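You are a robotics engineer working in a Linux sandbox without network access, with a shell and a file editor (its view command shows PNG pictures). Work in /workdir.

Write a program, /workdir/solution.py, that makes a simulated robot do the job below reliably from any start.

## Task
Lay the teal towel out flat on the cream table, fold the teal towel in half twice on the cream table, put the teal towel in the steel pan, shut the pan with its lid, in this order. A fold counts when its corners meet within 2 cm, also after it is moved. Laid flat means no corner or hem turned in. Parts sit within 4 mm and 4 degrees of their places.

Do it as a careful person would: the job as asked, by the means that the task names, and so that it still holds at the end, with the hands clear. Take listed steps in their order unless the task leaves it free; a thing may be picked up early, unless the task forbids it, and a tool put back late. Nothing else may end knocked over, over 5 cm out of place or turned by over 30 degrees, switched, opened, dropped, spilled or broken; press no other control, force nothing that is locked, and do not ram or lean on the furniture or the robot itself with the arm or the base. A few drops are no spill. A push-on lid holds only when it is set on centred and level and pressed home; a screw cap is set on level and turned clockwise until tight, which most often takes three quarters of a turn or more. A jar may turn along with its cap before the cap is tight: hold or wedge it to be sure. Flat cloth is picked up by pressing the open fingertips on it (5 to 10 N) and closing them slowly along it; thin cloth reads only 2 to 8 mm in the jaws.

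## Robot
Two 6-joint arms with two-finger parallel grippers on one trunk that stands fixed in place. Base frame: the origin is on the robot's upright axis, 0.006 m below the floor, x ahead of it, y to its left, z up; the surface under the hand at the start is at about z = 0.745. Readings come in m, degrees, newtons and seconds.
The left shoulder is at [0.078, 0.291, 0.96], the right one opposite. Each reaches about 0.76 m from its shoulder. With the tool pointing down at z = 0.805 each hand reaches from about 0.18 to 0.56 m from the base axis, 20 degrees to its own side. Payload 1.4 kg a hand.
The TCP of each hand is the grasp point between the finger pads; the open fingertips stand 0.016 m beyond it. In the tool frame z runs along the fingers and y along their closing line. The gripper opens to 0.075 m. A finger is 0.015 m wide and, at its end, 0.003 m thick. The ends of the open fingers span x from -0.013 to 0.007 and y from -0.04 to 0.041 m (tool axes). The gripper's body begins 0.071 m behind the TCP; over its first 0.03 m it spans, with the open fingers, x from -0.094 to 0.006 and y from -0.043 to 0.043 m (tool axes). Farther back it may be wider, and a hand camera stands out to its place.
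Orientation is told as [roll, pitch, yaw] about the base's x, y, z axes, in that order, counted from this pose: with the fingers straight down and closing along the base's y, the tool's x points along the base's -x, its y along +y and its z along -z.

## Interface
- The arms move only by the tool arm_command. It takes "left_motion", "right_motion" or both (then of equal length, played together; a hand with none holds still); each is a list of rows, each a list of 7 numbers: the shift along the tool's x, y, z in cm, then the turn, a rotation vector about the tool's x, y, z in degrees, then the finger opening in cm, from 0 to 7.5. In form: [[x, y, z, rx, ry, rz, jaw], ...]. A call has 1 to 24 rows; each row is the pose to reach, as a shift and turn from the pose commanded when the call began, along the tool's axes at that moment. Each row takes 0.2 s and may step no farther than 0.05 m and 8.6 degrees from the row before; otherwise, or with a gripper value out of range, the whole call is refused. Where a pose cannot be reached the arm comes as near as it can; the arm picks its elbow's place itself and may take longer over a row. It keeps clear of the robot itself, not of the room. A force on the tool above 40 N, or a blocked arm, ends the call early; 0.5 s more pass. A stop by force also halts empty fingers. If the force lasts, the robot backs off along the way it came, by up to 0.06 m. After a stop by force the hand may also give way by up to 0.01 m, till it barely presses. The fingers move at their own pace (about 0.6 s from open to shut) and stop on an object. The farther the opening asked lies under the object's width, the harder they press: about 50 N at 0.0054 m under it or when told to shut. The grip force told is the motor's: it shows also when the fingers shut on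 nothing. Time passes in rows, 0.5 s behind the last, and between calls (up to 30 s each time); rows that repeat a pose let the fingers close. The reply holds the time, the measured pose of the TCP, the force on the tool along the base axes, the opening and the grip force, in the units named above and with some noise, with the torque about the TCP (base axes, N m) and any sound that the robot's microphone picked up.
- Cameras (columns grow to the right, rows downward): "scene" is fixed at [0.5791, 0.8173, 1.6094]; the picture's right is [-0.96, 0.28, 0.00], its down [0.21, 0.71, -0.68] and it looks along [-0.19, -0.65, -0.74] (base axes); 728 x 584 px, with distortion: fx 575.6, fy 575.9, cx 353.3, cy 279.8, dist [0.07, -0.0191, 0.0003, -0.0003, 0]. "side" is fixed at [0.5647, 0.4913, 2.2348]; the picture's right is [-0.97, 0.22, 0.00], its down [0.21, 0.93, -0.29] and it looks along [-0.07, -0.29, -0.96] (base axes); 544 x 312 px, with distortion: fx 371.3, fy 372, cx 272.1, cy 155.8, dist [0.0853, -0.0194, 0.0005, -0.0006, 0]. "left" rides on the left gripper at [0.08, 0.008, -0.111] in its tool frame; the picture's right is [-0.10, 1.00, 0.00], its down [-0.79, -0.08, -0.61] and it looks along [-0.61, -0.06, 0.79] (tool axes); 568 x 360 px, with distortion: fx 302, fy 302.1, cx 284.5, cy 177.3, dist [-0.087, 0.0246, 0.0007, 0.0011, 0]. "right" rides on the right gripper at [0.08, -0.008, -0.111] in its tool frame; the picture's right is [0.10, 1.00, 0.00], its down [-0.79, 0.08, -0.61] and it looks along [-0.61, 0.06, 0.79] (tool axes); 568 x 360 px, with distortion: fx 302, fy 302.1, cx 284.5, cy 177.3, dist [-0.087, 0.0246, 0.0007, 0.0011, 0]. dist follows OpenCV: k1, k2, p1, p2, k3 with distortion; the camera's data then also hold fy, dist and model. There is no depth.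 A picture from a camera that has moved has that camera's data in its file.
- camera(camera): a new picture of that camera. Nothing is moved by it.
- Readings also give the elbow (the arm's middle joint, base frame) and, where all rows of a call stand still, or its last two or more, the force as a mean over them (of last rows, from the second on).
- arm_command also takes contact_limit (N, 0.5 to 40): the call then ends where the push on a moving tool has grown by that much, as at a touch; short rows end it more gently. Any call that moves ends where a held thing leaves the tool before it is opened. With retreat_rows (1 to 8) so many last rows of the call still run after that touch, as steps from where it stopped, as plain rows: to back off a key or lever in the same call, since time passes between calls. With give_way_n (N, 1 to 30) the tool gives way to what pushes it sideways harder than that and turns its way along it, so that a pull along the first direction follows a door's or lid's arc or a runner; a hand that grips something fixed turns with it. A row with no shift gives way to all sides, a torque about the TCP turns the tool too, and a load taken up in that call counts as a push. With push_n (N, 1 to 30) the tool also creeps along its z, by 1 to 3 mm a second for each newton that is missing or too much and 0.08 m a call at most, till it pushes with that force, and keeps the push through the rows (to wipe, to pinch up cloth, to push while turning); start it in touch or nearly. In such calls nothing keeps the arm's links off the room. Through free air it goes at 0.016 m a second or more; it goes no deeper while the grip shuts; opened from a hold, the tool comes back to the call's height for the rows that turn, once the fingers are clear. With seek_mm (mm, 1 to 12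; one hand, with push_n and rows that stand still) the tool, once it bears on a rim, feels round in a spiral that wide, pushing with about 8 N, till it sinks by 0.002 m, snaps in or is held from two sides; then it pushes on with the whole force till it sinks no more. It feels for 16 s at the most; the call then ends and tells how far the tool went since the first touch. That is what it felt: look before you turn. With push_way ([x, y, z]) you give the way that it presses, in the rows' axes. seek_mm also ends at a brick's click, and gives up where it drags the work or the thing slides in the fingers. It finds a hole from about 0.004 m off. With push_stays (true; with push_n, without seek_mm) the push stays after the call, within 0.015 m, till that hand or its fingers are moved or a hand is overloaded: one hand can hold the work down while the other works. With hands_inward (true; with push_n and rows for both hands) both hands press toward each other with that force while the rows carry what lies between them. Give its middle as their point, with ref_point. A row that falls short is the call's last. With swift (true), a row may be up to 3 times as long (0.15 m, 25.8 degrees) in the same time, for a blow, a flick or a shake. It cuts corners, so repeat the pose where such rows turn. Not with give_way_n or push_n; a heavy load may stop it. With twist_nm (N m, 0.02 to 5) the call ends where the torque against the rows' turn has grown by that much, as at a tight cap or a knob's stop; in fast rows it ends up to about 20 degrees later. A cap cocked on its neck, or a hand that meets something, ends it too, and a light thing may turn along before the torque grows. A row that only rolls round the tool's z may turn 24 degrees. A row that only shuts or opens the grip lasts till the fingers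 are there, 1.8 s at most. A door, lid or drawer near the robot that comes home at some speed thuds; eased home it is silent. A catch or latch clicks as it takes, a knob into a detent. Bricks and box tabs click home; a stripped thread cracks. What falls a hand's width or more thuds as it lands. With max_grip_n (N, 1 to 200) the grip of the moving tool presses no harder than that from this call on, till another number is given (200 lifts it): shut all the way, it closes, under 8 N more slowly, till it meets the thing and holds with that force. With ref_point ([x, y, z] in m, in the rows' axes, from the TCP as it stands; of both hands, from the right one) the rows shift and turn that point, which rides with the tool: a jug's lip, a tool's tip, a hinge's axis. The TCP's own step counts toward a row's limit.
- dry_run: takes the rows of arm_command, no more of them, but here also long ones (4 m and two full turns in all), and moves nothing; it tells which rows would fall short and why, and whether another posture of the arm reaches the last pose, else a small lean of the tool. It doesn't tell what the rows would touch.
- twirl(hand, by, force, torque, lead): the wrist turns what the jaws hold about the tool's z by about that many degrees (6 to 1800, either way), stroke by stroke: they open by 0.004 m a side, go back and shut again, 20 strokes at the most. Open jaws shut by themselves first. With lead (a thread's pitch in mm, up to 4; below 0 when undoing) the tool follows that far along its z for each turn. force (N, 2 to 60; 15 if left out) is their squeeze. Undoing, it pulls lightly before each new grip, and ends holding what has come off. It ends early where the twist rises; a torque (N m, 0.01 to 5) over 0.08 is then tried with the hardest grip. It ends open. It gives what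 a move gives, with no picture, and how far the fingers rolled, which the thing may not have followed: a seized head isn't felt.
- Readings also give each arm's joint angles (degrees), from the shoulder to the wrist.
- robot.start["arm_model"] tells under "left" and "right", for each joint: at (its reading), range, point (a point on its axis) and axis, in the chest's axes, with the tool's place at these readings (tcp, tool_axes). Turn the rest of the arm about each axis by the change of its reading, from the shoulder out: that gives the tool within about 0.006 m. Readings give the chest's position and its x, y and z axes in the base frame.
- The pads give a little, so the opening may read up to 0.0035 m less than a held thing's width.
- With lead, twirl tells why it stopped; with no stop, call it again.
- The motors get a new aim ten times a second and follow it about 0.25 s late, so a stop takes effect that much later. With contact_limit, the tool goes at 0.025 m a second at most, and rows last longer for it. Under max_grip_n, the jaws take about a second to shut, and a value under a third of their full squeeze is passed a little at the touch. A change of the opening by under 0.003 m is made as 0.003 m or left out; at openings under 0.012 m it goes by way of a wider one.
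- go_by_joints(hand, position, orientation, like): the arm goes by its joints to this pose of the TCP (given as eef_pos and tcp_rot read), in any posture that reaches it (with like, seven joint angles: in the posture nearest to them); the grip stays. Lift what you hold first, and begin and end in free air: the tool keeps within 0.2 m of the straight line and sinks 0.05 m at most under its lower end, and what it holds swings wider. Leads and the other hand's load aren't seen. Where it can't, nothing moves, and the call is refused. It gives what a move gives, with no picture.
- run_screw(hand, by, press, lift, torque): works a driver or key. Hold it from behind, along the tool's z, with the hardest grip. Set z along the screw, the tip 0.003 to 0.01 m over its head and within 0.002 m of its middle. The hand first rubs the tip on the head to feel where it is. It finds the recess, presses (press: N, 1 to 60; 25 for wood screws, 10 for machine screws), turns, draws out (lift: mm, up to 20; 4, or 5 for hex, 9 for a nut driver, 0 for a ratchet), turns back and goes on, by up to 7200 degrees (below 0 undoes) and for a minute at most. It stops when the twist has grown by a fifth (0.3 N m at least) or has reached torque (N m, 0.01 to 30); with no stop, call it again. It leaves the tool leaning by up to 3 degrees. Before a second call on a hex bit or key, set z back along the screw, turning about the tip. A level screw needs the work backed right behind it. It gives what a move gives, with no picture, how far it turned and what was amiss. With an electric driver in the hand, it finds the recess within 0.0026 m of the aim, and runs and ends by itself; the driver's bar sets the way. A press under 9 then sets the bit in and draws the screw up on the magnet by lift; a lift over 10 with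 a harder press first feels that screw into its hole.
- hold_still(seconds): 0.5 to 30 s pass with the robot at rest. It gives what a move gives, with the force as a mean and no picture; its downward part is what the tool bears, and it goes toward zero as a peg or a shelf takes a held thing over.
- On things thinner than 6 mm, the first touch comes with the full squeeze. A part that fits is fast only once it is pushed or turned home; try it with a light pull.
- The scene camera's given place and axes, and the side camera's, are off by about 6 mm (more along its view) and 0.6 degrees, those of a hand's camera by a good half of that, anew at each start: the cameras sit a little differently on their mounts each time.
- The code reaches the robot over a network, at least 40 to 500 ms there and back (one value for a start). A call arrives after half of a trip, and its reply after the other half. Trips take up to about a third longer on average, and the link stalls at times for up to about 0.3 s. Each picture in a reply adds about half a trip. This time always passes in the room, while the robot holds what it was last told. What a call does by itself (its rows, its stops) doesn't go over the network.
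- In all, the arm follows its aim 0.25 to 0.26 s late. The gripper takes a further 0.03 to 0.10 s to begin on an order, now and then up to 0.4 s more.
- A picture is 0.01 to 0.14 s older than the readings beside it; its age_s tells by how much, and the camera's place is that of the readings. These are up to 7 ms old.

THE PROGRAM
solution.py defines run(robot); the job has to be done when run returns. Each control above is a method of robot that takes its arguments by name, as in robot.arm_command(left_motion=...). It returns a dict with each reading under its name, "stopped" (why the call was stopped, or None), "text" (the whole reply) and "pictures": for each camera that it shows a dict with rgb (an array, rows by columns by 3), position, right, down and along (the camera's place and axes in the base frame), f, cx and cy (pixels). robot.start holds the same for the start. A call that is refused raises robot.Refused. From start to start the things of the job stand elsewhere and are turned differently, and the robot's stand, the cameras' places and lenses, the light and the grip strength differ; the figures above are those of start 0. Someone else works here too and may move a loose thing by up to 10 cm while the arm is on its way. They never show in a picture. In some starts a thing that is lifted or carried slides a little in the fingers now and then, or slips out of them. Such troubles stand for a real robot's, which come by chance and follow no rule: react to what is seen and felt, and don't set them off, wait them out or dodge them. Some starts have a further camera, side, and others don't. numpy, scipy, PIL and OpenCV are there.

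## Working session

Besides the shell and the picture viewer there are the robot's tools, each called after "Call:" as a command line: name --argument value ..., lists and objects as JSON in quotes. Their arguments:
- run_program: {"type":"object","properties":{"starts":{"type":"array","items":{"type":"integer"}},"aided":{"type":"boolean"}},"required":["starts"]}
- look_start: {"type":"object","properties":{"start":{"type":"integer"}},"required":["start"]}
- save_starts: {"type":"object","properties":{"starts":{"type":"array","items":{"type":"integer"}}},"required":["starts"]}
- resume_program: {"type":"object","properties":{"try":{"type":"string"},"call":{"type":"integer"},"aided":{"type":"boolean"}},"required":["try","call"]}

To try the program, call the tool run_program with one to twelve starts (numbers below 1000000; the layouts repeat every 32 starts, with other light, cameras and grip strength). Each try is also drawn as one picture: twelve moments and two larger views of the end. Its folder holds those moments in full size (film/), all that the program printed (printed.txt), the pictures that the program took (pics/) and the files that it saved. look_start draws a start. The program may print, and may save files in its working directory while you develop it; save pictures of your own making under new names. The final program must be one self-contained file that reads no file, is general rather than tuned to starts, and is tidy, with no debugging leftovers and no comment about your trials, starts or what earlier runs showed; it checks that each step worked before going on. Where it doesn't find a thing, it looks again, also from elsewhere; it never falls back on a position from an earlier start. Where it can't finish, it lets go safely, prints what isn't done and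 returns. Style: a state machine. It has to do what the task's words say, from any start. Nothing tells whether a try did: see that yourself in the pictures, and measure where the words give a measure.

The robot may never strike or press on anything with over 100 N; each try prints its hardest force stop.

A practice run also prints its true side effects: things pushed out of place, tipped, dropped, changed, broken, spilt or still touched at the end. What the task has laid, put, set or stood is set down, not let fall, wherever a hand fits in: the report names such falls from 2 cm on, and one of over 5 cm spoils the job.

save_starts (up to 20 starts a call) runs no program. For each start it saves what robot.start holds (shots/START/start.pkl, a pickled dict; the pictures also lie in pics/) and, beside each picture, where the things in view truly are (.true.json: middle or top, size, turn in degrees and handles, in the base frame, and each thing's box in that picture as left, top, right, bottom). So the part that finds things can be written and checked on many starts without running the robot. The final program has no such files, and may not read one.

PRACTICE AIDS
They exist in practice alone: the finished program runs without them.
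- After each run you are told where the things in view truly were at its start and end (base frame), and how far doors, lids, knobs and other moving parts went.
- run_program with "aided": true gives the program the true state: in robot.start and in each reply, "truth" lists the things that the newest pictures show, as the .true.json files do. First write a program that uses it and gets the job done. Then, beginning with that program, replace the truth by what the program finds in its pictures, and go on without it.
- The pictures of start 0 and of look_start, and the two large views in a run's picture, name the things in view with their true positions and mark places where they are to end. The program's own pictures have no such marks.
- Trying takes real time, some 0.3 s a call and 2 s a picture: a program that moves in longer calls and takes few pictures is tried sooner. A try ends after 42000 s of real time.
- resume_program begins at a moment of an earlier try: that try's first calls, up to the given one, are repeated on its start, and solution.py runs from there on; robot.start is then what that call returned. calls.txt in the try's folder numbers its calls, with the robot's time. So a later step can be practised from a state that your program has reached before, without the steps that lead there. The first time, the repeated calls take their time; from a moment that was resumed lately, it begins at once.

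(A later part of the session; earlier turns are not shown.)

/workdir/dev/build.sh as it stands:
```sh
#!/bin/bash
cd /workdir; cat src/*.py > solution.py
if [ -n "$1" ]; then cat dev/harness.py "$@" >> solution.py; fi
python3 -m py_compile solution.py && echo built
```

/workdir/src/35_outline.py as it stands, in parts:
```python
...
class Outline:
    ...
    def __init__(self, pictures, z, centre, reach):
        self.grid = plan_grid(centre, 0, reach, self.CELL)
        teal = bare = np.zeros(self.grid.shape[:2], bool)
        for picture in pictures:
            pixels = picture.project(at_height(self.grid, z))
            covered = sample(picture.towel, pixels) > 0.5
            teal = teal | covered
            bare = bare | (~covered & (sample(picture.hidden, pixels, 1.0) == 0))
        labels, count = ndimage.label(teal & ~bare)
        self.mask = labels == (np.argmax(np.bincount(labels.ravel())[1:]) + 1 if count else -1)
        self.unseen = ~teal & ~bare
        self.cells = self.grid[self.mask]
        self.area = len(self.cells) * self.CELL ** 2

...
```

```bash
cd /workdir && cat src/70_cloth.py dev/harness.py dev/exp_lib.py dev/exp_c.py
```

```text
# ---------------------------------------------------------------- handling cloth

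def finger_pose(point, axes, out, jaw):
    """The pose that has the tip of the finger on the side out at the point."""
    return tip_pose(point, axes).shifted(-axes[:, 1] * np.sign(axes[:2, 1] @ out) * (jaw / 2 + 0.003))


def refined(points, count=3):
    """A line through these points, in finer steps and without its first point."""
    return np.vstack([np.linspace(a, b, count + 1)[1:] for a, b in zip(points, points[1:])])


class Hands:
    """Pinching, carrying and letting go of cloth."""

    PINCH_JAW, HOVER, EMPTY = 0.045, 0.09, 0.0012
    PUSH, SQUEEZE = 8, 40

    def __init__(self, body, scene):
        self.body, self.scene = body, scene

    def holds(self, hand):
        return self.body.jaw[hand] < self.EMPTY < self.body.opening(hand)

    def fits(self, hand, pose, jaw):
        return (all(posture_is_free(hand, posture_for(hand, pose.shifted(UP * rise))) for rise in (-0.015, 0.04))
                and self.scene.gap_to_things(pose, jaw) > 0.006)

    def grip_pose(self, hand, spot, yaw, freedom=90):
        """A pose with both fingertips on the spot, as near to that yaw, or else to its opposite, as can be."""
        point = at_height(spot, self.scene.table_z)
        options = itertools.product((0, 180), range(-freedom, freedom + 1, 15), range(-32, 33, 4))
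        for flip, swerve, tilt in sorted(options, key=lambda o: 0.1 * o[0] + abs(o[1]) + 2.5 * abs(o[2])):
            turned = yaw + (flip + swerve) * DEG
            pose = tip_pose(point, tool_axes(turned, tilt * DEG * heading(turned)))
            if self.fits(hand, pose, self.PINCH_JAW):
                return pose
        raise StepFailed("a part of the towel is out of reach")

    def hover(self, hand, grip):
        """Bring the open hand over a grip, and see the towel from there."""
        pose = grip.shifted(UP * self.HOVER)
        if not posture_is_free(hand, posture_for(hand, pose)):
            pose = reaching_pose(hand, pose.to_base(TIP), bearing(-grip.axes[:, 0])) or pose
        self.body.travel({hand: posture_for(hand, pose)}, JAW_OPEN)
        return self.glance(hand)

    def glance(self, hand, height=CLOTH):
        return Outline([self.body.look(hand)], self.scene.table_z + height, self.body.tip(hand), 0.3)

    def press(self, hand, grip, jaw, ways=None):
        """Press the open fingertips on the table, shut them slowly, and rise a little."""
        body = self.body
        push = {"push_n": self.PUSH, "push_way": (-grip.axes[2]).tolist(), "max_grip_n": self.SQUEEZE}
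        body.sink(hand, grip, jaw)
        body.play({hand: [(None, jaw)] * 4}, **push)
        start = body.aimed_pose(hand)
        rows = [(None if ways is None else start.shifted(share * ways), (1 - share) * jaw) for share in np.arange(1, 9) / 8]
        for _ in range(3):
            if body.play({hand: rows}, **push):
                break
            rows = [(None, body.opening(hand) / 2), (None, 0.0), (None, 0.0)]
        self.ease_off(hand, grip.p[2] + 0.025)
        return self.holds(hand)

    def ease_off(self, hand, z):
        """Rise from a press, which has moved the aim down by an unknown way."""
        body = self.body
        goal = Pose(at_height(body.pose(hand).p, z), body.aimed_pose(hand).axes)
        body.aim[hand] = Pose(at_height(body.aim[hand].p, body.read_pose(hand).p[2] - 0.015), body.aim[hand].axes)
        for _ in range(3):
            body.move({hand: [(goal, 0.0)]}, 0.4)
            if body.pose(hand).p[2] > z - 0.008:
                break

    def carry(self, ways, speed=0.7, yaws=None):
        """Take the fingertips through points, turning each hand to its yaw by the end."""
        body, paths = self.body, {}
        for hand, way in ways.items():
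            points = refined(np.vstack([body.aimed_pose(hand).to_base(TIP), way]))
            now = body.yaw(hand)
            turning = np.linspace(now, now if yaws is None else yaws[hand], len(points) + 1)[1:]
            paths[hand] = [reaching_pose(hand, point, yaw) for point, yaw in zip(points, turning)]
            if any(pose is None for pose in paths[hand]):
                raise StepFailed("a place is out of reach")
        self.guide(paths, speed)

    def guide(self, paths, speed):
        """Go through poses without losing what is held."""
        held = [hand for hand in HANDS if self.holds(hand)]
        done = self.body.move({hand: [(pose, None) for pose in paths[hand]] for hand in paths}, speed)
        if not done or not all(self.holds(hand) for hand in held):
            raise StepFailed("something slipped, or an arm was held up")

    def tighten(self, most):
        """Part the hands until the towel between them holds them back; gives the span aimed at."""
        body = self.body
        while True:
            aimed = body.aimed_pose("left").to_base(TIP) - body.aimed_pose("right").to_base(TIP)
            if length(aimed) > min(most, length(body.tip("left") - body.tip("right")) + 0.016):
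                return length(aimed)
            if not body.play({hand: [(body.aimed_pose(hand).shifted(SIDE[hand] * 0.005 * unit(aimed)), None)] for hand in HANDS}):
                raise StepFailed("the towel slipped")

    def let_go(self, aways, jaw=0.05):
        """Open these hands and take each away by its shift."""
        body = self.body
        body.move({hand: [(None, jaw / 2), (None, jaw), (body.aimed_pose(hand).shifted(away / 3), jaw)]
                   for hand, away in aways.items()}, 0.4)
        self.carry({hand: [body.tip(hand) + away * 2 / 3] for hand, away in aways.items()})

    def put_back(self, hand, jaw):
        """Lower a fresh pinch to the table and spread it out again."""
        pose = self.body.aimed_pose(hand)
        pose = pose.shifted(UP * (self.scene.table_z + 0.002 - pose.to_base(TIP)[2]))
        self.body.play({hand: [(pose, None), (None, jaw / 2), (None, jaw)]}, 0.4)
        self.body.move({hand: [(pose.shifted(UP * 0.04), jaw)]}, 0.4)

    def pinch_tip(self, hand, tip, out):
        """Pinch a corner that sticks out, looking again from just above it."""
        for inset in (0.034, 0.04, 0.03):
            for _ in range(3):
                seen = tip
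                tip, out = self.hover(hand, self.grip_pose(hand, tip - out * inset, bearing(-out))).tip(out, tip)
                if length(tip - seen) < 0.02:
                    break
            if self.press(hand, self.grip_pose(hand, tip - out * inset, bearing(-out)), self.PINCH_JAW):
                return
        raise StepFailed("the fingers didn't get hold of a corner")

    def pinch_middle(self, hand, near, far, lead):
        """Pinch the hem between two corners so that the part towards near is longer by lead."""
        along = unit(far - near)
        out = SIDE[hand] * leftward(along)
        shift = 0.0
        for allowed in (0.005, 0.006, 0.008, 0.011):
            outline = self.hover(hand, self.grip_pose(hand, (near + far) / 2 - 0.015 * out, bearing(-out), 0))
            near, far = outline.corner(out - along, near), outline.corner(out + along, far)
            spot = outline.edge(out, (near + far + along * (lead + shift)) / 2) - 0.017 * out
            if self.press(hand, self.grip_pose(hand, spot, bearing(-out), 0), self.PINCH_JAW):
                outline, tip = self.glance(hand), self.body.tip(hand)[:2]
                miss = length(outline.corner(out - along, near) - tip) - length(outline.corner(out + along, far) - tip) - lead
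                print("miss", hand, miss, tip - spot)
                if abs(miss) < allowed:
                    return
                shift -= 0.7 * miss
                self.put_back(hand, self.PINCH_JAW)
        raise StepFailed("the middle of a hem wasn't caught")

    def take_end(self, hand, edge, out, yaw):
        """Close the fingers across an edge, one on the table and one on top, so that all layers are caught."""
        jaw, axes = 0.055, tool_axes(yaw, -12 * DEG * out)
        start, end = (finger_pose(at_height(edge + out * beyond, self.scene.table_z), axes, out, opening)
                      for beyond, opening in ((0.012, jaw), (-0.016, 0.0)))
        self.press(hand, start, jaw, end.p - start.p)


# ======== development harness (not part of the final program)
import pickle as _pk, sys as _sys, time as _time, traceback as _tb
np.set_printoptions(precision=3, suppress=True, linewidth=220)
TRUTH = {}
class Logged:
    def __init__(s, robot):
        s.r = robot; s.start = robot.start; s.Refused = robot.Refused; s.n = 0; s.t = 0
        s.f = open('calls.pkl', 'wb'); s.keep('start', {}, robot.start)
    def keep(s, name, kw, r):
        for x in r.get('truth') or []: TRUTH[x['name'].split()[-1]] = x
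        s.t = r.get('t', s.t)
        c = dict(r); c['pictures'] = {k: dict(v, rgb=cv2.imencode('.png', v['rgb'])[1]) for k, v in r.get('pictures', {}).items()}
        _pk.dump((name, kw, c), s.f); s.f.flush()
        if r.get('stopped') and 'as was asked' not in r['stopped']: print('   STOP', s.n, r['stopped'][:200])
        for k in r:
            if any(w in k for w in ('sound', 'short', 'heard', 'note')): print('   NOTE', s.n, k, r[k])
    def __getattr__(s, name):
        def call(**kw):
            s.n += 1; r = getattr(s.r, name)(**kw); s.keep(name, kw, r); return r
        return call
def logged(fn):
    def go(robot):
        global ROBOT
        out = _sys.stdout; _sys.stdout = open('log.txt', 'w', buffering=1); t0 = _time.time()
        try:
            ROBOT = Logged(robot); fn(ROBOT)
        except Exception:
            _tb.print_exc(file=_sys.stdout); out.write(_tb.format_exc()[-300:])
        finally:
            print('real', round(_time.time() - t0), 'cpu', round(_time.process_time())); _sys.stdout = out
    return go

def setup(robot):
    import os
    f=f'/workdir/dev/state_{STATE}.pkl' if 'STATE' in globals() else None
    if robot.start.get('t',1)>0:
        cal,lenses,places,z=_pk.loads(STATE)
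        b=Body.__new__(Body);b.robot=robot;b.wait(.5);b.aim={h:b.read_pose(h) for h in HANDS};b.jaw={h:min(.075,b.opening(h)) for h in HANDS}
        b.lenses={n:Picture(n,dict(d,rgb=np.zeros((2,2,3)))) for n,d in lenses.items()}
        b.calibration=Calibration({h:Pose(*m) for h,m in cal[0].items()});b.calibration.joint_errors,b.calibration.arm_shifts,b.calibration.mount_errors=cal[1:]
        sc=Scene(b);sc.places={n:Pose(*p) for n,p in places.items()};sc.table_z=z
        return b,sc
    b=Body(robot);sc=Scene(b);sc.calibrate();c=b.calibration
    _pk.dump((({h:(m.p,m.axes) for h,m in c.mounts.items()},c.joint_errors,c.arm_shifts,c.mount_errors),{n:{k:v for k,v in d.items() if k!='rgb'} for n,d in robot.start['pictures'].items()},{n:(p.p,p.axes) for n,p in sc.places.items()},sc.table_z),open('state.pkl','wb'))
    print('calls',robot.n,'z err',round(1000*(sc.table_z-TRUTH['table']['top'][2]),1),*[f"{n} {((x.p[:2]-TRUTH[n]['centre'][:2])*1000).round(1)} {wrap(x.yaw/DEG-TRUTH[n]['yaw'],180):.1f}" for n,x in sc.places.items()],*[f'{a}{m}' for a,m in sc.misfits])
    return b,sc
def corners(): return np.array(TRUTH['towel']['own_corners'])
def tell(b,sc,tag,hands=()):
    print(ROBOT.n,ROBOT.t,tag,*[f"{h[0]} {((b.pose(h).p-UP*sc.table_z)*1000).round().astype(int)} F{b.readings[h+'_wrist_force']} o{b.opening(h)*1000:.1f} g{b.readings[h+'_gripper_force']}" for h in hands],((corners()-UP*sc.table_z)*1000).round().astype(int).tolist(),TRUTH['towel']['lies_open'])

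def stretch(b,sc,H,most):
    for k in range(14):
        tips={h:b.aimed_pose(h).to_base(TIP) for h in HANDS};span=length(tips['left']-tips['right']);real=length(b.tip('left')-b.tip('right'))
        print('   span',round(span*1000),round(real*1000),[b.readings[h+'_wrist_force'][1] for h in HANDS],[b.opening(h) for h in HANDS])
        if span-real>.02 or span>most:break
        u=unit(tips['left']-tips['right']);b.play({h:[(b.aimed_pose(h).shifted(u*SIDE[h]*.006),None)] for h in HANDS})
    return real
def begin(robot):
    global b,sc,z,H,site,S,area,mid
    b,sc=setup(robot);z=sc.table_z;mid=(sc.places['lid'].p[1]+sc.places['pan'].p[1])/2;H=Hands(b,sc)
    site=level_pose([.42,mid],z,0);S=site.to_base
    area=at_height(plan_grid((.42,mid),0,.28,.07).reshape(-1,2),z)
def arc(a,c,top,end,n=6):
    t=np.linspace(0,np.pi,n+1)[1:,None]
    return np.c_[a[:2]+(c[:2]-a[:2])*(1-np.cos(t))/2,z+end+(top-end)*np.sin(t)]
def pinch_at(h,spot,yaw,jaw=.045,tilt=0,up=.02,lean=None):
    g=tip_pose(at_height(spot,z),tool_axes(yaw*DEG,tilt*DEG*heading(yaw*DEG) if lean is None else np.array(lean)*DEG));H.hover(h,g);H.press(h,g,jaw);b.look(h);H.shut(h);H.ease_off(h,up,0);b.look(h);tell(b,sc,'pinched',[h])
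def quad():
    O=Outline([b.look('scene')],z+CLOTH,site.p,.5)
    return {(i,j):O.tip(unit(np.array([i,j])))[0] for i in(-1,1) for j in(-1,1)}
def edge_pose(point,out,tilt,jaw,yaw):
    axes=tool_axes(yaw,-out*tilt*DEG);side=np.sign(axes[:2,1]@out)
    return Pose(np.array(point)-axes@(TIP+[0,side*(jaw/2+.003),0]),axes)
def edge_grip(h,edge,out,yaw,tilt,steps,push=8,look=True):
    P=lambda d,j:edge_pose(at_height(edge-out*d,z),out,tilt,j,yaw)
    g=P(*steps[0]);H.PINCH_PUSH=push;b.travel({h:posture_for(h,g.shifted(UP*.06))},steps[0][1]);H.press(h,g,steps[0][1])
    if look:b.look(h)
    tell(b,sc,'pressed',[h]);print('   finger z',(b.pose(h).p-g.p)*1000)
    rows=[(P(d,j),j) for a,c in zip(steps,steps[1:]) for d,j in np.linspace(a,c,11)[1:]]
    if not b.play({h:rows+[(None,0)]*3},push_n=push,push_way=(-g.axes[2]).tolist(),max_grip_n=40):H.shut(h)
    return rows[-1][0]
def fold(hands,out,yaws,steps,speed=.5):
    # steps: per hand list of (xy, height, tilt)
    paths={h:[] for h in hands}
    for h in hands:
        K=np.array([np.r_[xy,hh,t] for xy,hh,t in steps[h]]);K=np.vstack([np.linspace(a,c,4)[1:] for a,c in zip(K,K[1:])])
        paths[h]=[(tip_pose(at_height(k[:2],z+k[2]),tool_axes(yaws[h],-out*k[3]*DEG)),None) for k in K]
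        bad=[i for i,(p,_) in enumerate(paths[h]) if not posture_is_free(h,posture_for(h,p),0)]
        if bad:print('not free',h,bad)
    return b.move(paths,speed)
def release(hands,out,jaw=.02,back=.04):
    P={}
    for h in hands:
        p=b.aimed_pose(h);y=p.axes[:,1]*np.sign(p.axes[2,1]);p=p.shifted(y*jaw/2)
        P[h]=[(p,jaw),(None,jaw),(p.shifted(at_height(out*back,0)),jaw),(p.shifted(at_height(out*back,.07)),jaw)]
    b.move(P,.25)
def light_grip(h,edge,out,yaw,tilt,steps,deep=.006):
    P=lambda d,j:edge_pose(at_height(edge-out*d,z-deep),out,tilt,j,yaw)
    g=P(*steps[0]);j=steps[0][1];b.travel({h:posture_for(h,g.shifted(UP*.07))},j);b.move({h:[(g.shifted(UP*.025),j)]});b.play({h:[(g,j)]},.2)
    print('   finger z',(b.pose(h).p-g.p-UP*deep)*1000)
    for a,c in zip(steps,steps[1:]):
        rows=[(P(d,j),j) for d,j in np.linspace(a,c,9)[1:]];b.play({h:rows+[(None,None)]},max_grip_n=40);tell(b,sc,'slid',[h]);print('   finger z',(b.pose(h).p-rows[-1][0].p-UP*deep)*1000);b.look(h)
    b.move({h:[(rows[-1][0].shifted(UP*.03),0)]},.4)
    return rows[-1][0]

def fold1(x_open=.26,ymid=None):
    Q=quad()
    for h in HANDS:
        s=int(SIDE[h]);H.pinch_middle(h,Q[-1,s],Q[1,s],-.004);tell(b,sc,'pinched',[h])
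    span=length(b.tip('left')-b.tip('right'))
    def both(*steps): return {h:np.array([[x_open+x,(mid if ymid is None else ymid)+SIDE[h]*span/2,z+zz] for x,zz in steps]) for h in HANDS}
    H.carry(both((.12,.12),(.02,.2)),.5,{h:-SIDE[h]*np.pi/2 for h in HANDS});span=H.tighten(.46)-.008;tell(b,sc,'hang',HANDS)
    H.carry(both((-.02,.15),(.02,.1),(.09,.04),(.13,.012)),.4);[b.look(h) for h in HANDS];tell(b,sc,'down',HANDS)
    H.let_go({h:np.array([0,SIDE[h]*.01,.1]) for h in HANDS});[b.look(h) for h in HANDS]
    sc.clear_view(area);Q=quad();tell(b,sc,'laid')
    return Q
def fold2(Q,h='left',tilt=45,drag=.16):
    s=int(SIDE[h]);o=OTHER[h];out=unit(Q[-1,s]-Q[-1,-s]);v=-s*leftward(out);yaw=bearing(v);A=.06
    O=H.hover(h,tip_pose(at_height(Q[-1,s]+v*A,z),tool_axes(yaw)));c=O.corner(out-v,Q[-1,s]);e=O.edge(out,c+v*A);print('corner',c,e)
    H.take_end(h,e,out,yaw);b.look(h);tell(b,sc,'up',[h])
    def go(steps,speed=.5):
        K=refined(np.array([np.r_[xy,hh,t] for xy,hh,t in steps]));H.guide({h:[tip_pose(at_height(k[:2],z+k[2]),tool_axes(yaw,-out*k[3]*DEG)) for k in K]},speed)
    a=b.tip(h)[:2];top=(a+out*.07,.21,0);go([(a,.025,12),(a+out*.02,.03,12)]);b.look('scene');tell(b,sc,'pulled',[h])
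    go([(a+out*.02,.03,12),(a+out*.04,.11,12),top]);b.look('scene');tell(b,sc,'high',[h])
    k=np.argsort(corners()[:,2])[:2];f=corners()[k,:2].mean(0)+v*A+out*.024
    go([top,(f+out*.12,.14,-.4*tilt),(f+out*.04,.07,-.8*tilt),(f+out*.005,.035,-tilt),(f,.02,-tilt)],.4);b.look(h);tell(b,sc,'down',[h]);release([h],-out,.025,.035);b.look(h)
    sc.clear_view(area);Q=quad();tell(b,sc,'laid')
    return Q
@logged
def run(robot):
    begin(robot);fold2(fold1())
```

```bash
cd /workdir && cat dev/exp_b.py dev/last.sh dev/show.py dev/load.py dev/state.sh dev/t4.py && cat runs/020_start16/log.txt && ls runs/020_start16
```

```text
def stretch(b,sc,H,most):
    for k in range(14):
        tips={h:b.aimed_pose(h).to_base(TIP) for h in HANDS};span=length(tips['left']-tips['right']);real=length(b.tip('left')-b.tip('right'))
        print('   span',round(span*1000),round(real*1000),[b.readings[h+'_wrist_force'][1] for h in HANDS],[b.opening(h) for h in HANDS])
        if span-real>.02 or span>most:break
        u=unit(tips['left']-tips['right']);b.play({h:[(b.aimed_pose(h).shifted(u*SIDE[h]*.006),None)] for h in HANDS})
    return real
@logged
def run(robot):
    b,sc=setup(robot);z=sc.table_z;mid=(sc.places['lid'].p[1]+sc.places['pan'].p[1])/2;H=Hands(b,sc)
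    site=level_pose([.42,mid],z,0);S=site.to_base
    area=at_height(plan_grid((.42,mid),0,.28,.07).reshape(-1,2),z)
    sc.clear_view(area);O=Outline([b.look('scene')],z+.02,site.p,.5)
    c=O.cells.mean(0);h='left' if c[1]>0 else 'right'
    spot=c+.05*unit(SHOULDER[h][:2]-c);g=H.grip_pose(h,spot,bearing(SHOULDER[h][:2]-c)+np.pi/2);H.hover(h,g);H.press(h,g,.045);H.shut(h);H.ease_off(h,.04,0);tell(b,sc,'first',[h])
    for it in range(5):
        s=SIDE[h];o=OTHER[h]
        H.carry({h:[b.tip(h)+UP*.08,S([-.04,-s*.05,.57])]},yaws={h:-s*.8});b.wait(1);p=b.look('scene');tell(b,sc,'hang',[h])
        k=corners()[:,2].argmin();L=b.tip(h)[2]-corners()[k,2];print('L',L)
        H.carry({h:S([[-.04,-s*.17,L+.02],[-.04,-s*.04,L-.05],[-.04,s*.10,L-.14],[-.04,s*.20,max(L-.2,.08)]])});p=b.look('scene');tell(b,sc,'dragged',[h])
        q=sc.view(o,S([-.04,-s*.09,0]),.33)
        tip,out=Outline([p,q],z+.004,site.p,.4).tip(np.array([0,-s]));print('tip',tip,out)
        H.pinch_tip(o,tip,out);tell(b,sc,'pinched',[o])
        if L>.46:break
        H.carry({o:S([[-.04,-s*.03,.36]]),h:S([[-.04,s*.15,.36-.45*L]])},yaws={h:-s*.8,o:s*.8})
        H.let_go([h],{h:np.array([0,s*.09,.03])});b.travel({h:rest_posture(h,10*DEG)},.075);h=o
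    def both(*steps): return {h:S([[x,SIDE[h]*span/2,zz] for x,zz,span in steps]) for h in HANDS}
    H.carry(both((-.06,.33,.38),(-.12,.3,.42)),yaws={h:-SIDE[h]*1.2 for h in HANDS});span=stretch(b,sc,H,.54);b.look('scene');tell(b,sc,'diag',HANDS)
    H.carry(both((-.13,.25,span),(-.03,.18,span),(.15,.035,span)),yaws={h:-SIDE[h]*1.2 for h in HANDS});b.look('scene');tell(b,sc,'down',HANDS)
    o='right' if mid<0 else 'left';s=SIDE[o];H.let_go([o],{o:np.array([0,s*.03,.1])})
    q=sc.view(o,S([-.09,s*.1,0]),.33);p=b.look('scene')
    tip,out=Outline([p,q],z+.004,site.p,.4).tip(unit(np.array([-1,s*.3])),S([-.1,s*.12,0]),.12);print('tip',tip,out)
    H.pinch_tip(o,tip,out);tell(b,sc,'pinched',[o])
    H.carry(both((0,.2,.33),(-.12,.34,.35)),yaws={h:-SIDE[h]*1.2 for h in HANDS});span=stretch(b,sc,H,.47);b.look('scene');tell(b,sc,'edge',HANDS)
    H.carry(both((-.16,.30,span),(-.06,.22,span),(.14,.025,span)),yaws={h:-SIDE[h]*1.5 for h in HANDS});b.look('scene');tell(b,sc,'down',HANDS)
    H.let_go(HANDS,{h:np.array([0,SIDE[h]*.02,.1]) for h in HANDS})
    sc.clear_view(area);b.look('scene');tell(b,sc,'laid')
#!/bin/bash
cd /workdir; r=$(ls runs | tail -1); echo $r; cut -c1-230 runs/$r/log.txt; python3 dev/show.py ${2:-5} ${3:-380} ${r/start/}:${1:-1-500}:${4:-lrsz}
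exec(open('/workdir/dev/load.py').read())
# usage: show.py cols w run:from-to[:cam] ...
ims=[]
for a in sys.argv[3:]:
    a=a.split(':');C=calls(a[0].replace('_','_start'))
    for part in a[1].split(','):
        lo,hi=(part.split('-')*2)[:2]
        for n in range(int(lo),min(int(hi)+1,len(C))):
            for k,v in C[n][2]['pictures'].items():
                if len(a)>2 and k[0] not in a[2]:continue
                im=cv2.imdecode(v['rgb'],1)[...,::-1]
                if k=='scene' and len(a)>2 and 'z' in a[2]:
                    p=Picture(k,dict(v,rgb=im[...,::-1]));lab,m=ndimage.label(p.towel)
                    if m:
                        r,c=np.nonzero(lab==np.bincount(lab.ravel())[1:].argmax()+1);w=max(130,np.ptp(c)//2+15,int(np.ptp(r)*.63)+15);h=int(w*.8)
                        im=np.pad(im,((300,300),(300,300),(0,0)));y=(r.min()+r.max())//2+300;x=(c.min()+c.max())//2+300;im=im[y-h:y+h,x-w:x+w]
                if k!='scene' and len(a)>2 and 'c' in a[2]:im=im[10:270,122:447]
                ims.append((f'{a[0]} {n}',np.ascontiguousarray(im)))
mont(ims,'/workdir/dev/t.png',int(sys.argv[1]),int(sys.argv[2]))
import glob,pickle,json,sys,time
sys.path.insert(0,'/workdir/dev')
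from mont import mont
for f in sorted(glob.glob('/workdir/src/*.py')): exec(compile(open(f).read(),f,'exec'))
np.set_printoptions(precision=3,suppress=True,linewidth=200)
SHOTS=sorted(int(f.split('/')[-1]) for f in glob.glob('/workdir/shots/*'))
def shot(s):
    d=pickle.load(open(f'/workdir/shots/{s}/start.pkl','rb'))
    t=json.load(open(f'/workdir/shots/{s}/pics/000_scene.true.json'))['things']
    return d,{x['name'].split()[-1]:x for x in t}
def rpose(d,h): return Pose(np.array(d[h+'_eef_pos']),Rotation.from_euler('xyz',d[h+'_tcp_rot'],degrees=True).as_matrix()@TOOL_DOWN)
def calls(run):
    out=[]
    with open(f'/workdir/runs/{run}/calls.pkl','rb') as f:
        while True:
            try: out.append(pickle.load(f))
            except EOFError: return out
def decode(r):
    r=dict(r);r['pictures']={k:dict(v,rgb=cv2.imdecode(v['rgb'],1)) for k,v in r['pictures'].items()};return r
class Replay:
    class Refused(Exception):pass
    def __init__(s,run):
        s.c=calls(run);s.n=0;s.truth={};s.start=s.get(0)
    def get(s,n):
        r=decode(s.c[n][2])
        for x in r.get('truth') or []: s.truth[x['name'].split()[-1]]=x
        return r
    def __getattr__(s,name):
        def call(**kw):
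            s.n+=1;assert s.c[s.n][0]==name,(s.n,name);return s.get(s.n)
        return call
def picture_at(R,b,n):
    k=n
    while 'left_eef_pos' not in R.c[k][2]:k-=1
    b.readings=R.c[k][2];R.n=n-1;p=b.look(R.c[n][1]['camera']);p.n=n;p.readings=b.readings;return p
#!/bin/bash
python3 -c "print('STATE=',repr(open('/workdir/runs/$1/state.pkl','rb').read()))" > /workdir/dev/state.py
exec(open('/workdir/dev/load.py').read())
C=calls(sys.argv[1].replace('_','_start'))
for n in range(int(sys.argv[2]),int(sys.argv[3])+1):
    name,kw,r=C[n]
    for h in HANDS:
        if h+'_motion' in kw: print(n,r['t'],h[0],len(kw[h+'_motion']),np.round(kw[h+'_motion'][-1],1).tolist(),r[h+'_eef_pos'],r[h+'_joint angles'],r[h+'_opening'],r[h+'_gripper_force'],r['stopped'] or '',[(k,r[k]) for k in r if k not in C[0][2] and 'mean' not in k and 'allow' not in k] or '')
Traceback (most recent call last):
  File "solution.py", line 1139, in go
    ROBOT = Logged(robot); fn(ROBOT)
                           ~~^^^^^^^
  File "solution.py", line 1245, in run
    begin(robot);fold2(fold1())
                       ~~~~~^^
  File "solution.py", line 1223, in fold1
    s=int(SIDE[h]);H.pinch_middle(h,Q[-1,s],Q[1,s],-.004);tell(b,sc,'pinched',[h])
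                   ~~~~~~~~~~~~~~^^^^^^^^^^^^^^^^^^^^^^^^
  File "solution.py", line 1098, in pinch_middle
    miss = length(outline.corner(out - along, near) - tip) - length(outline.corner(out + along, far) - tip) - lead
                  ~~~~~~~~~~~~~~^^^^^^^^^^^^^^^^^^^
  File "solution.py", line 519, in corner
    raise StepFailed("the towel isn't where it was expected")
<run_path>.StepFailed: the towel isn't where it was expected
real 25 cpu 1
calls.pkl
calls.txt
film
film.png
log.txt
pics
printed.txt
solution.py
```

View /workdir/dev/ov0.png

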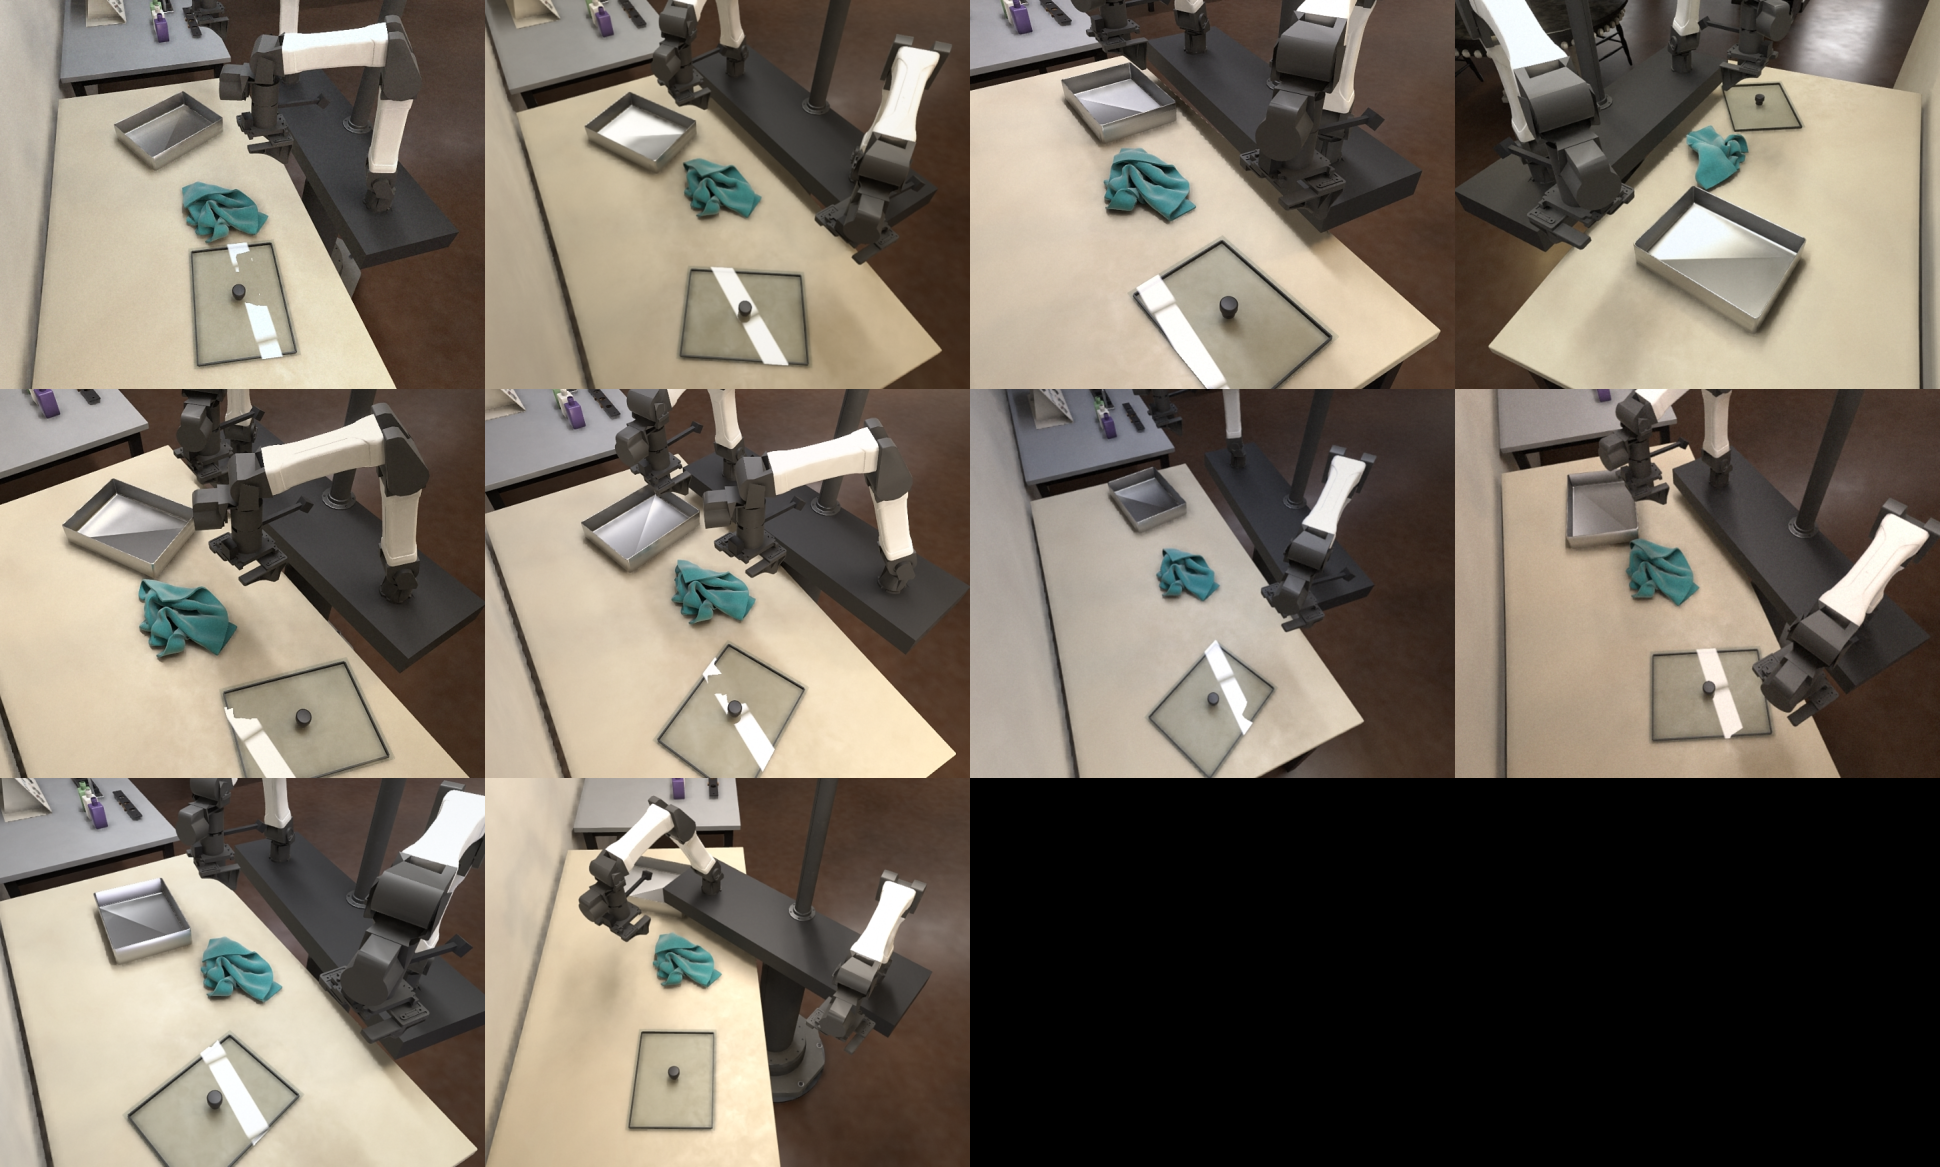

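```bash
cd /workdir && python3 - <<'E'
p='src/35_outline.py';s=open(p).read()
s=s.replace("""        labels, count = ndimage.label(teal & ~bare)
        self.mask = labels == (np.argmax(np.bincount(labels.ravel())[1:]) + 1 if count else -1)
""","""        labels, _ = ndimage.label(teal & ~bare)
        self.mask = (labels > 0) & (np.bincount(labels.ravel())[labels] > 60)
""")
open(p,'w').write(s)
E
dev/build.sh dev/state.py dev/exp_lib.py dev/exp_c.py
```

```text
built
```

Call:
resume_program --try "010_start16" --call 160 --aided true

```text
start 16: the program ran to its end; ended at 353 s after 75 calls; force stops 0; side effects: face towel is still touched; picture: runs/021_start16/film.png
truly, at the start (base frame, m): teal towel middle [0.424, -0.037, 0.768], its own corners [[0.522, -0.009, 0.749], [0.395, -0.115, 0.747], [0.477, -0.102, 0.764], [0.356, 0.097, 0.748]], 25% lying open; cream table top [0.504, -0.022, 0.745], turned -89.0 degrees; steel pan top [0.384, -0.343, 0.749], turned 87.0 degrees; steel pan middle [0.384, -0.343, 0.775], turned 87.0 degrees; clear pan lid middle [0.496, 0.428, 0.765], turned -89.0 degrees
truly, at the end (base frame, m): teal towel middle [0.344, 0.193, 0.814], its own corners [[0.303, 0.348, 0.966], [0.282, 0.008, 0.757], [0.318, -0.006, 0.747], [0.328, 0.35, 0.937]], 35% lying open; cream table top [0.504, -0.022, 0.745], turned -89.0 degrees; steel pan top [0.343, -0.43, 0.749], turned 88.0 degrees; steel pan middle [0.343, -0.43, 0.775], turned 88.0 degrees; clear pan lid middle [0.496, 0.428, 0.765], turned -89.0 degrees
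File "solution.py", line 753, in play
    end = start if pose is None else self.as_read(hand, pose)
                                     ~~~~~~~~~~~~^^^^^^^^^^^^
  File "solution.py", line 720, in as_read
    raise StepFailed("a place is out of reach")
<run_path>.StepFailed: a place is out of reach
```

```bash
cd /workdir && dev/last.sh
```

```text
021_start16
miss left 0.005623795010723378 [0.004 0.002]
miss left 0.0024280762403833776 [0.002 0.003]
24 291.2 pinched l [429 240  34] F[-0.9, 0.1, -0.7] o4.2 g38.4 [[319, 270, 5], [272, -174, 8], [569, -188, 3], [547, 259, 3]] 0.93
miss right 0.0077819680631510645 [ 0.009 -0.   ]
miss right -0.0026304352457800113 [ 0.003 -0.001]
48 317.6 pinched r [ 422 -168   38] F[-1.5, -0.8, -1.2] o6.0 g39.7 [[319, 263, 5], [317, -182, 8], [535, -196, 3], [554, 250, 3]] 0.85
52 323.0 hang l [283 256 214] F[2.5, -4.5, 1.3] o4.2 g38.3 r [ 283 -165  215] F[1.4, 3.7, 0.0] o6.0 g40.2 [[292, 268, 86], [258, -170, 101], [322, -183, 86], [305, 258, 73]] 0.16
55 327.8 down l [389 255  29] F[-4.1, -0.4, 1.3] o4.3 g38.7 r [ 391 -166   32] F[-4.5, -0.3, 1.8] o6.0 g40.0 [[279, 269, 4], [283, -176, 14], [316, -188, 2], [312, 258, 2]] 0.45
61 336.6 laid [[278, 269, 5], [281, -175, 12], [316, -188, 2], [312, 258, 2]] 0.48
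corner [0.288 0.268] [0.348 0.266]
71 348.4 up l [354 249  42] F[-0.4, -0.2, -0.7] o5.0 g47.8 [[300, 277, 24], [279, -164, 12], [314, -177, 2], [326, 262, 3]] 0.46
73 349.7 pulled l [354 267  43] F[-1.4, -1.2, -0.3] o5.0 g47.8 [[301, 293, 24], [279, -147, 12], [314, -161, 2], [336, 275, 4]] 0.47
75 352.8 high l [353 313 221] F[-1.5, -0.4, -1.5] o4.8 g47.0 [[303, 348, 221], [282, 8, 12], [318, -6, 2], [328, 350, 192]] 0.35
Traceback (most recent call last):
  File "solution.py", line 1139, in go
    ROBOT = Logged(robot); fn(ROBOT)
                           ~~^^^^^^^
  File "solution.py", line 1245, in run
    begin(robot);fold2(fold1())
                 ~~~~~^^^^^^^^^
  File "solution.py", line 1240, in fold2
    go([top,(f+out*.12,.14,-.4*tilt),(f+out*.04,.07,-.8*tilt),(f+out*.005,.035,-tilt),(f,.02,-tilt)],.4);b.look(h);tell(b,sc,'down',[h]);release([h],-out,.025,.035);b.look(h)
    ~~^^^^^^^^^^^^^^^^^^^^^^^^^^^^^^^^^^^^^^^^^^^^^^^^^^^^^^^^^^^^^^^^^^^^^^^^^^^^^^^^^^^^^^^^^^^^^^^^^^
  File "solution.py", line 1236, in go
    K=refined(np.array([np.r_[xy,hh,t] for xy,hh,t in steps]));H.guide({h:[tip_pose(at_height(k[:2],z+k[2]),tool_axes(yaw,-out*k[3]*DEG)) for k in K]},speed)
                                                               ~~~~~~~^^^^^^^^^^^^^^^^^^^^^^^^^^^^^^^^^^^^^^^^^^^^^^^^^^^^^^^^^^^^^^^^^^^^^^^^^^^^^^^^^^^^^^^
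  File "solution.py", line 1047, in guide
    done = self.body.move({hand: [(pose, None) for pose in paths[hand]] for hand in paths}, speed)
  File "solution.py", line 738, in move
    done = self.play(paths, speed, **options)
  File "solution.py", line 753, in play
    end = start if pose is None else self.as_read(hand, pose)
                                     ~~~~~~~~~~~~^^^^^^^^^^^^
  File "solution.py", line 720, in as_read
    raise StepFailed("a place is out of reach")
<run_path>.StepFailed: a place is out of reach
real 240 cpu 1
```

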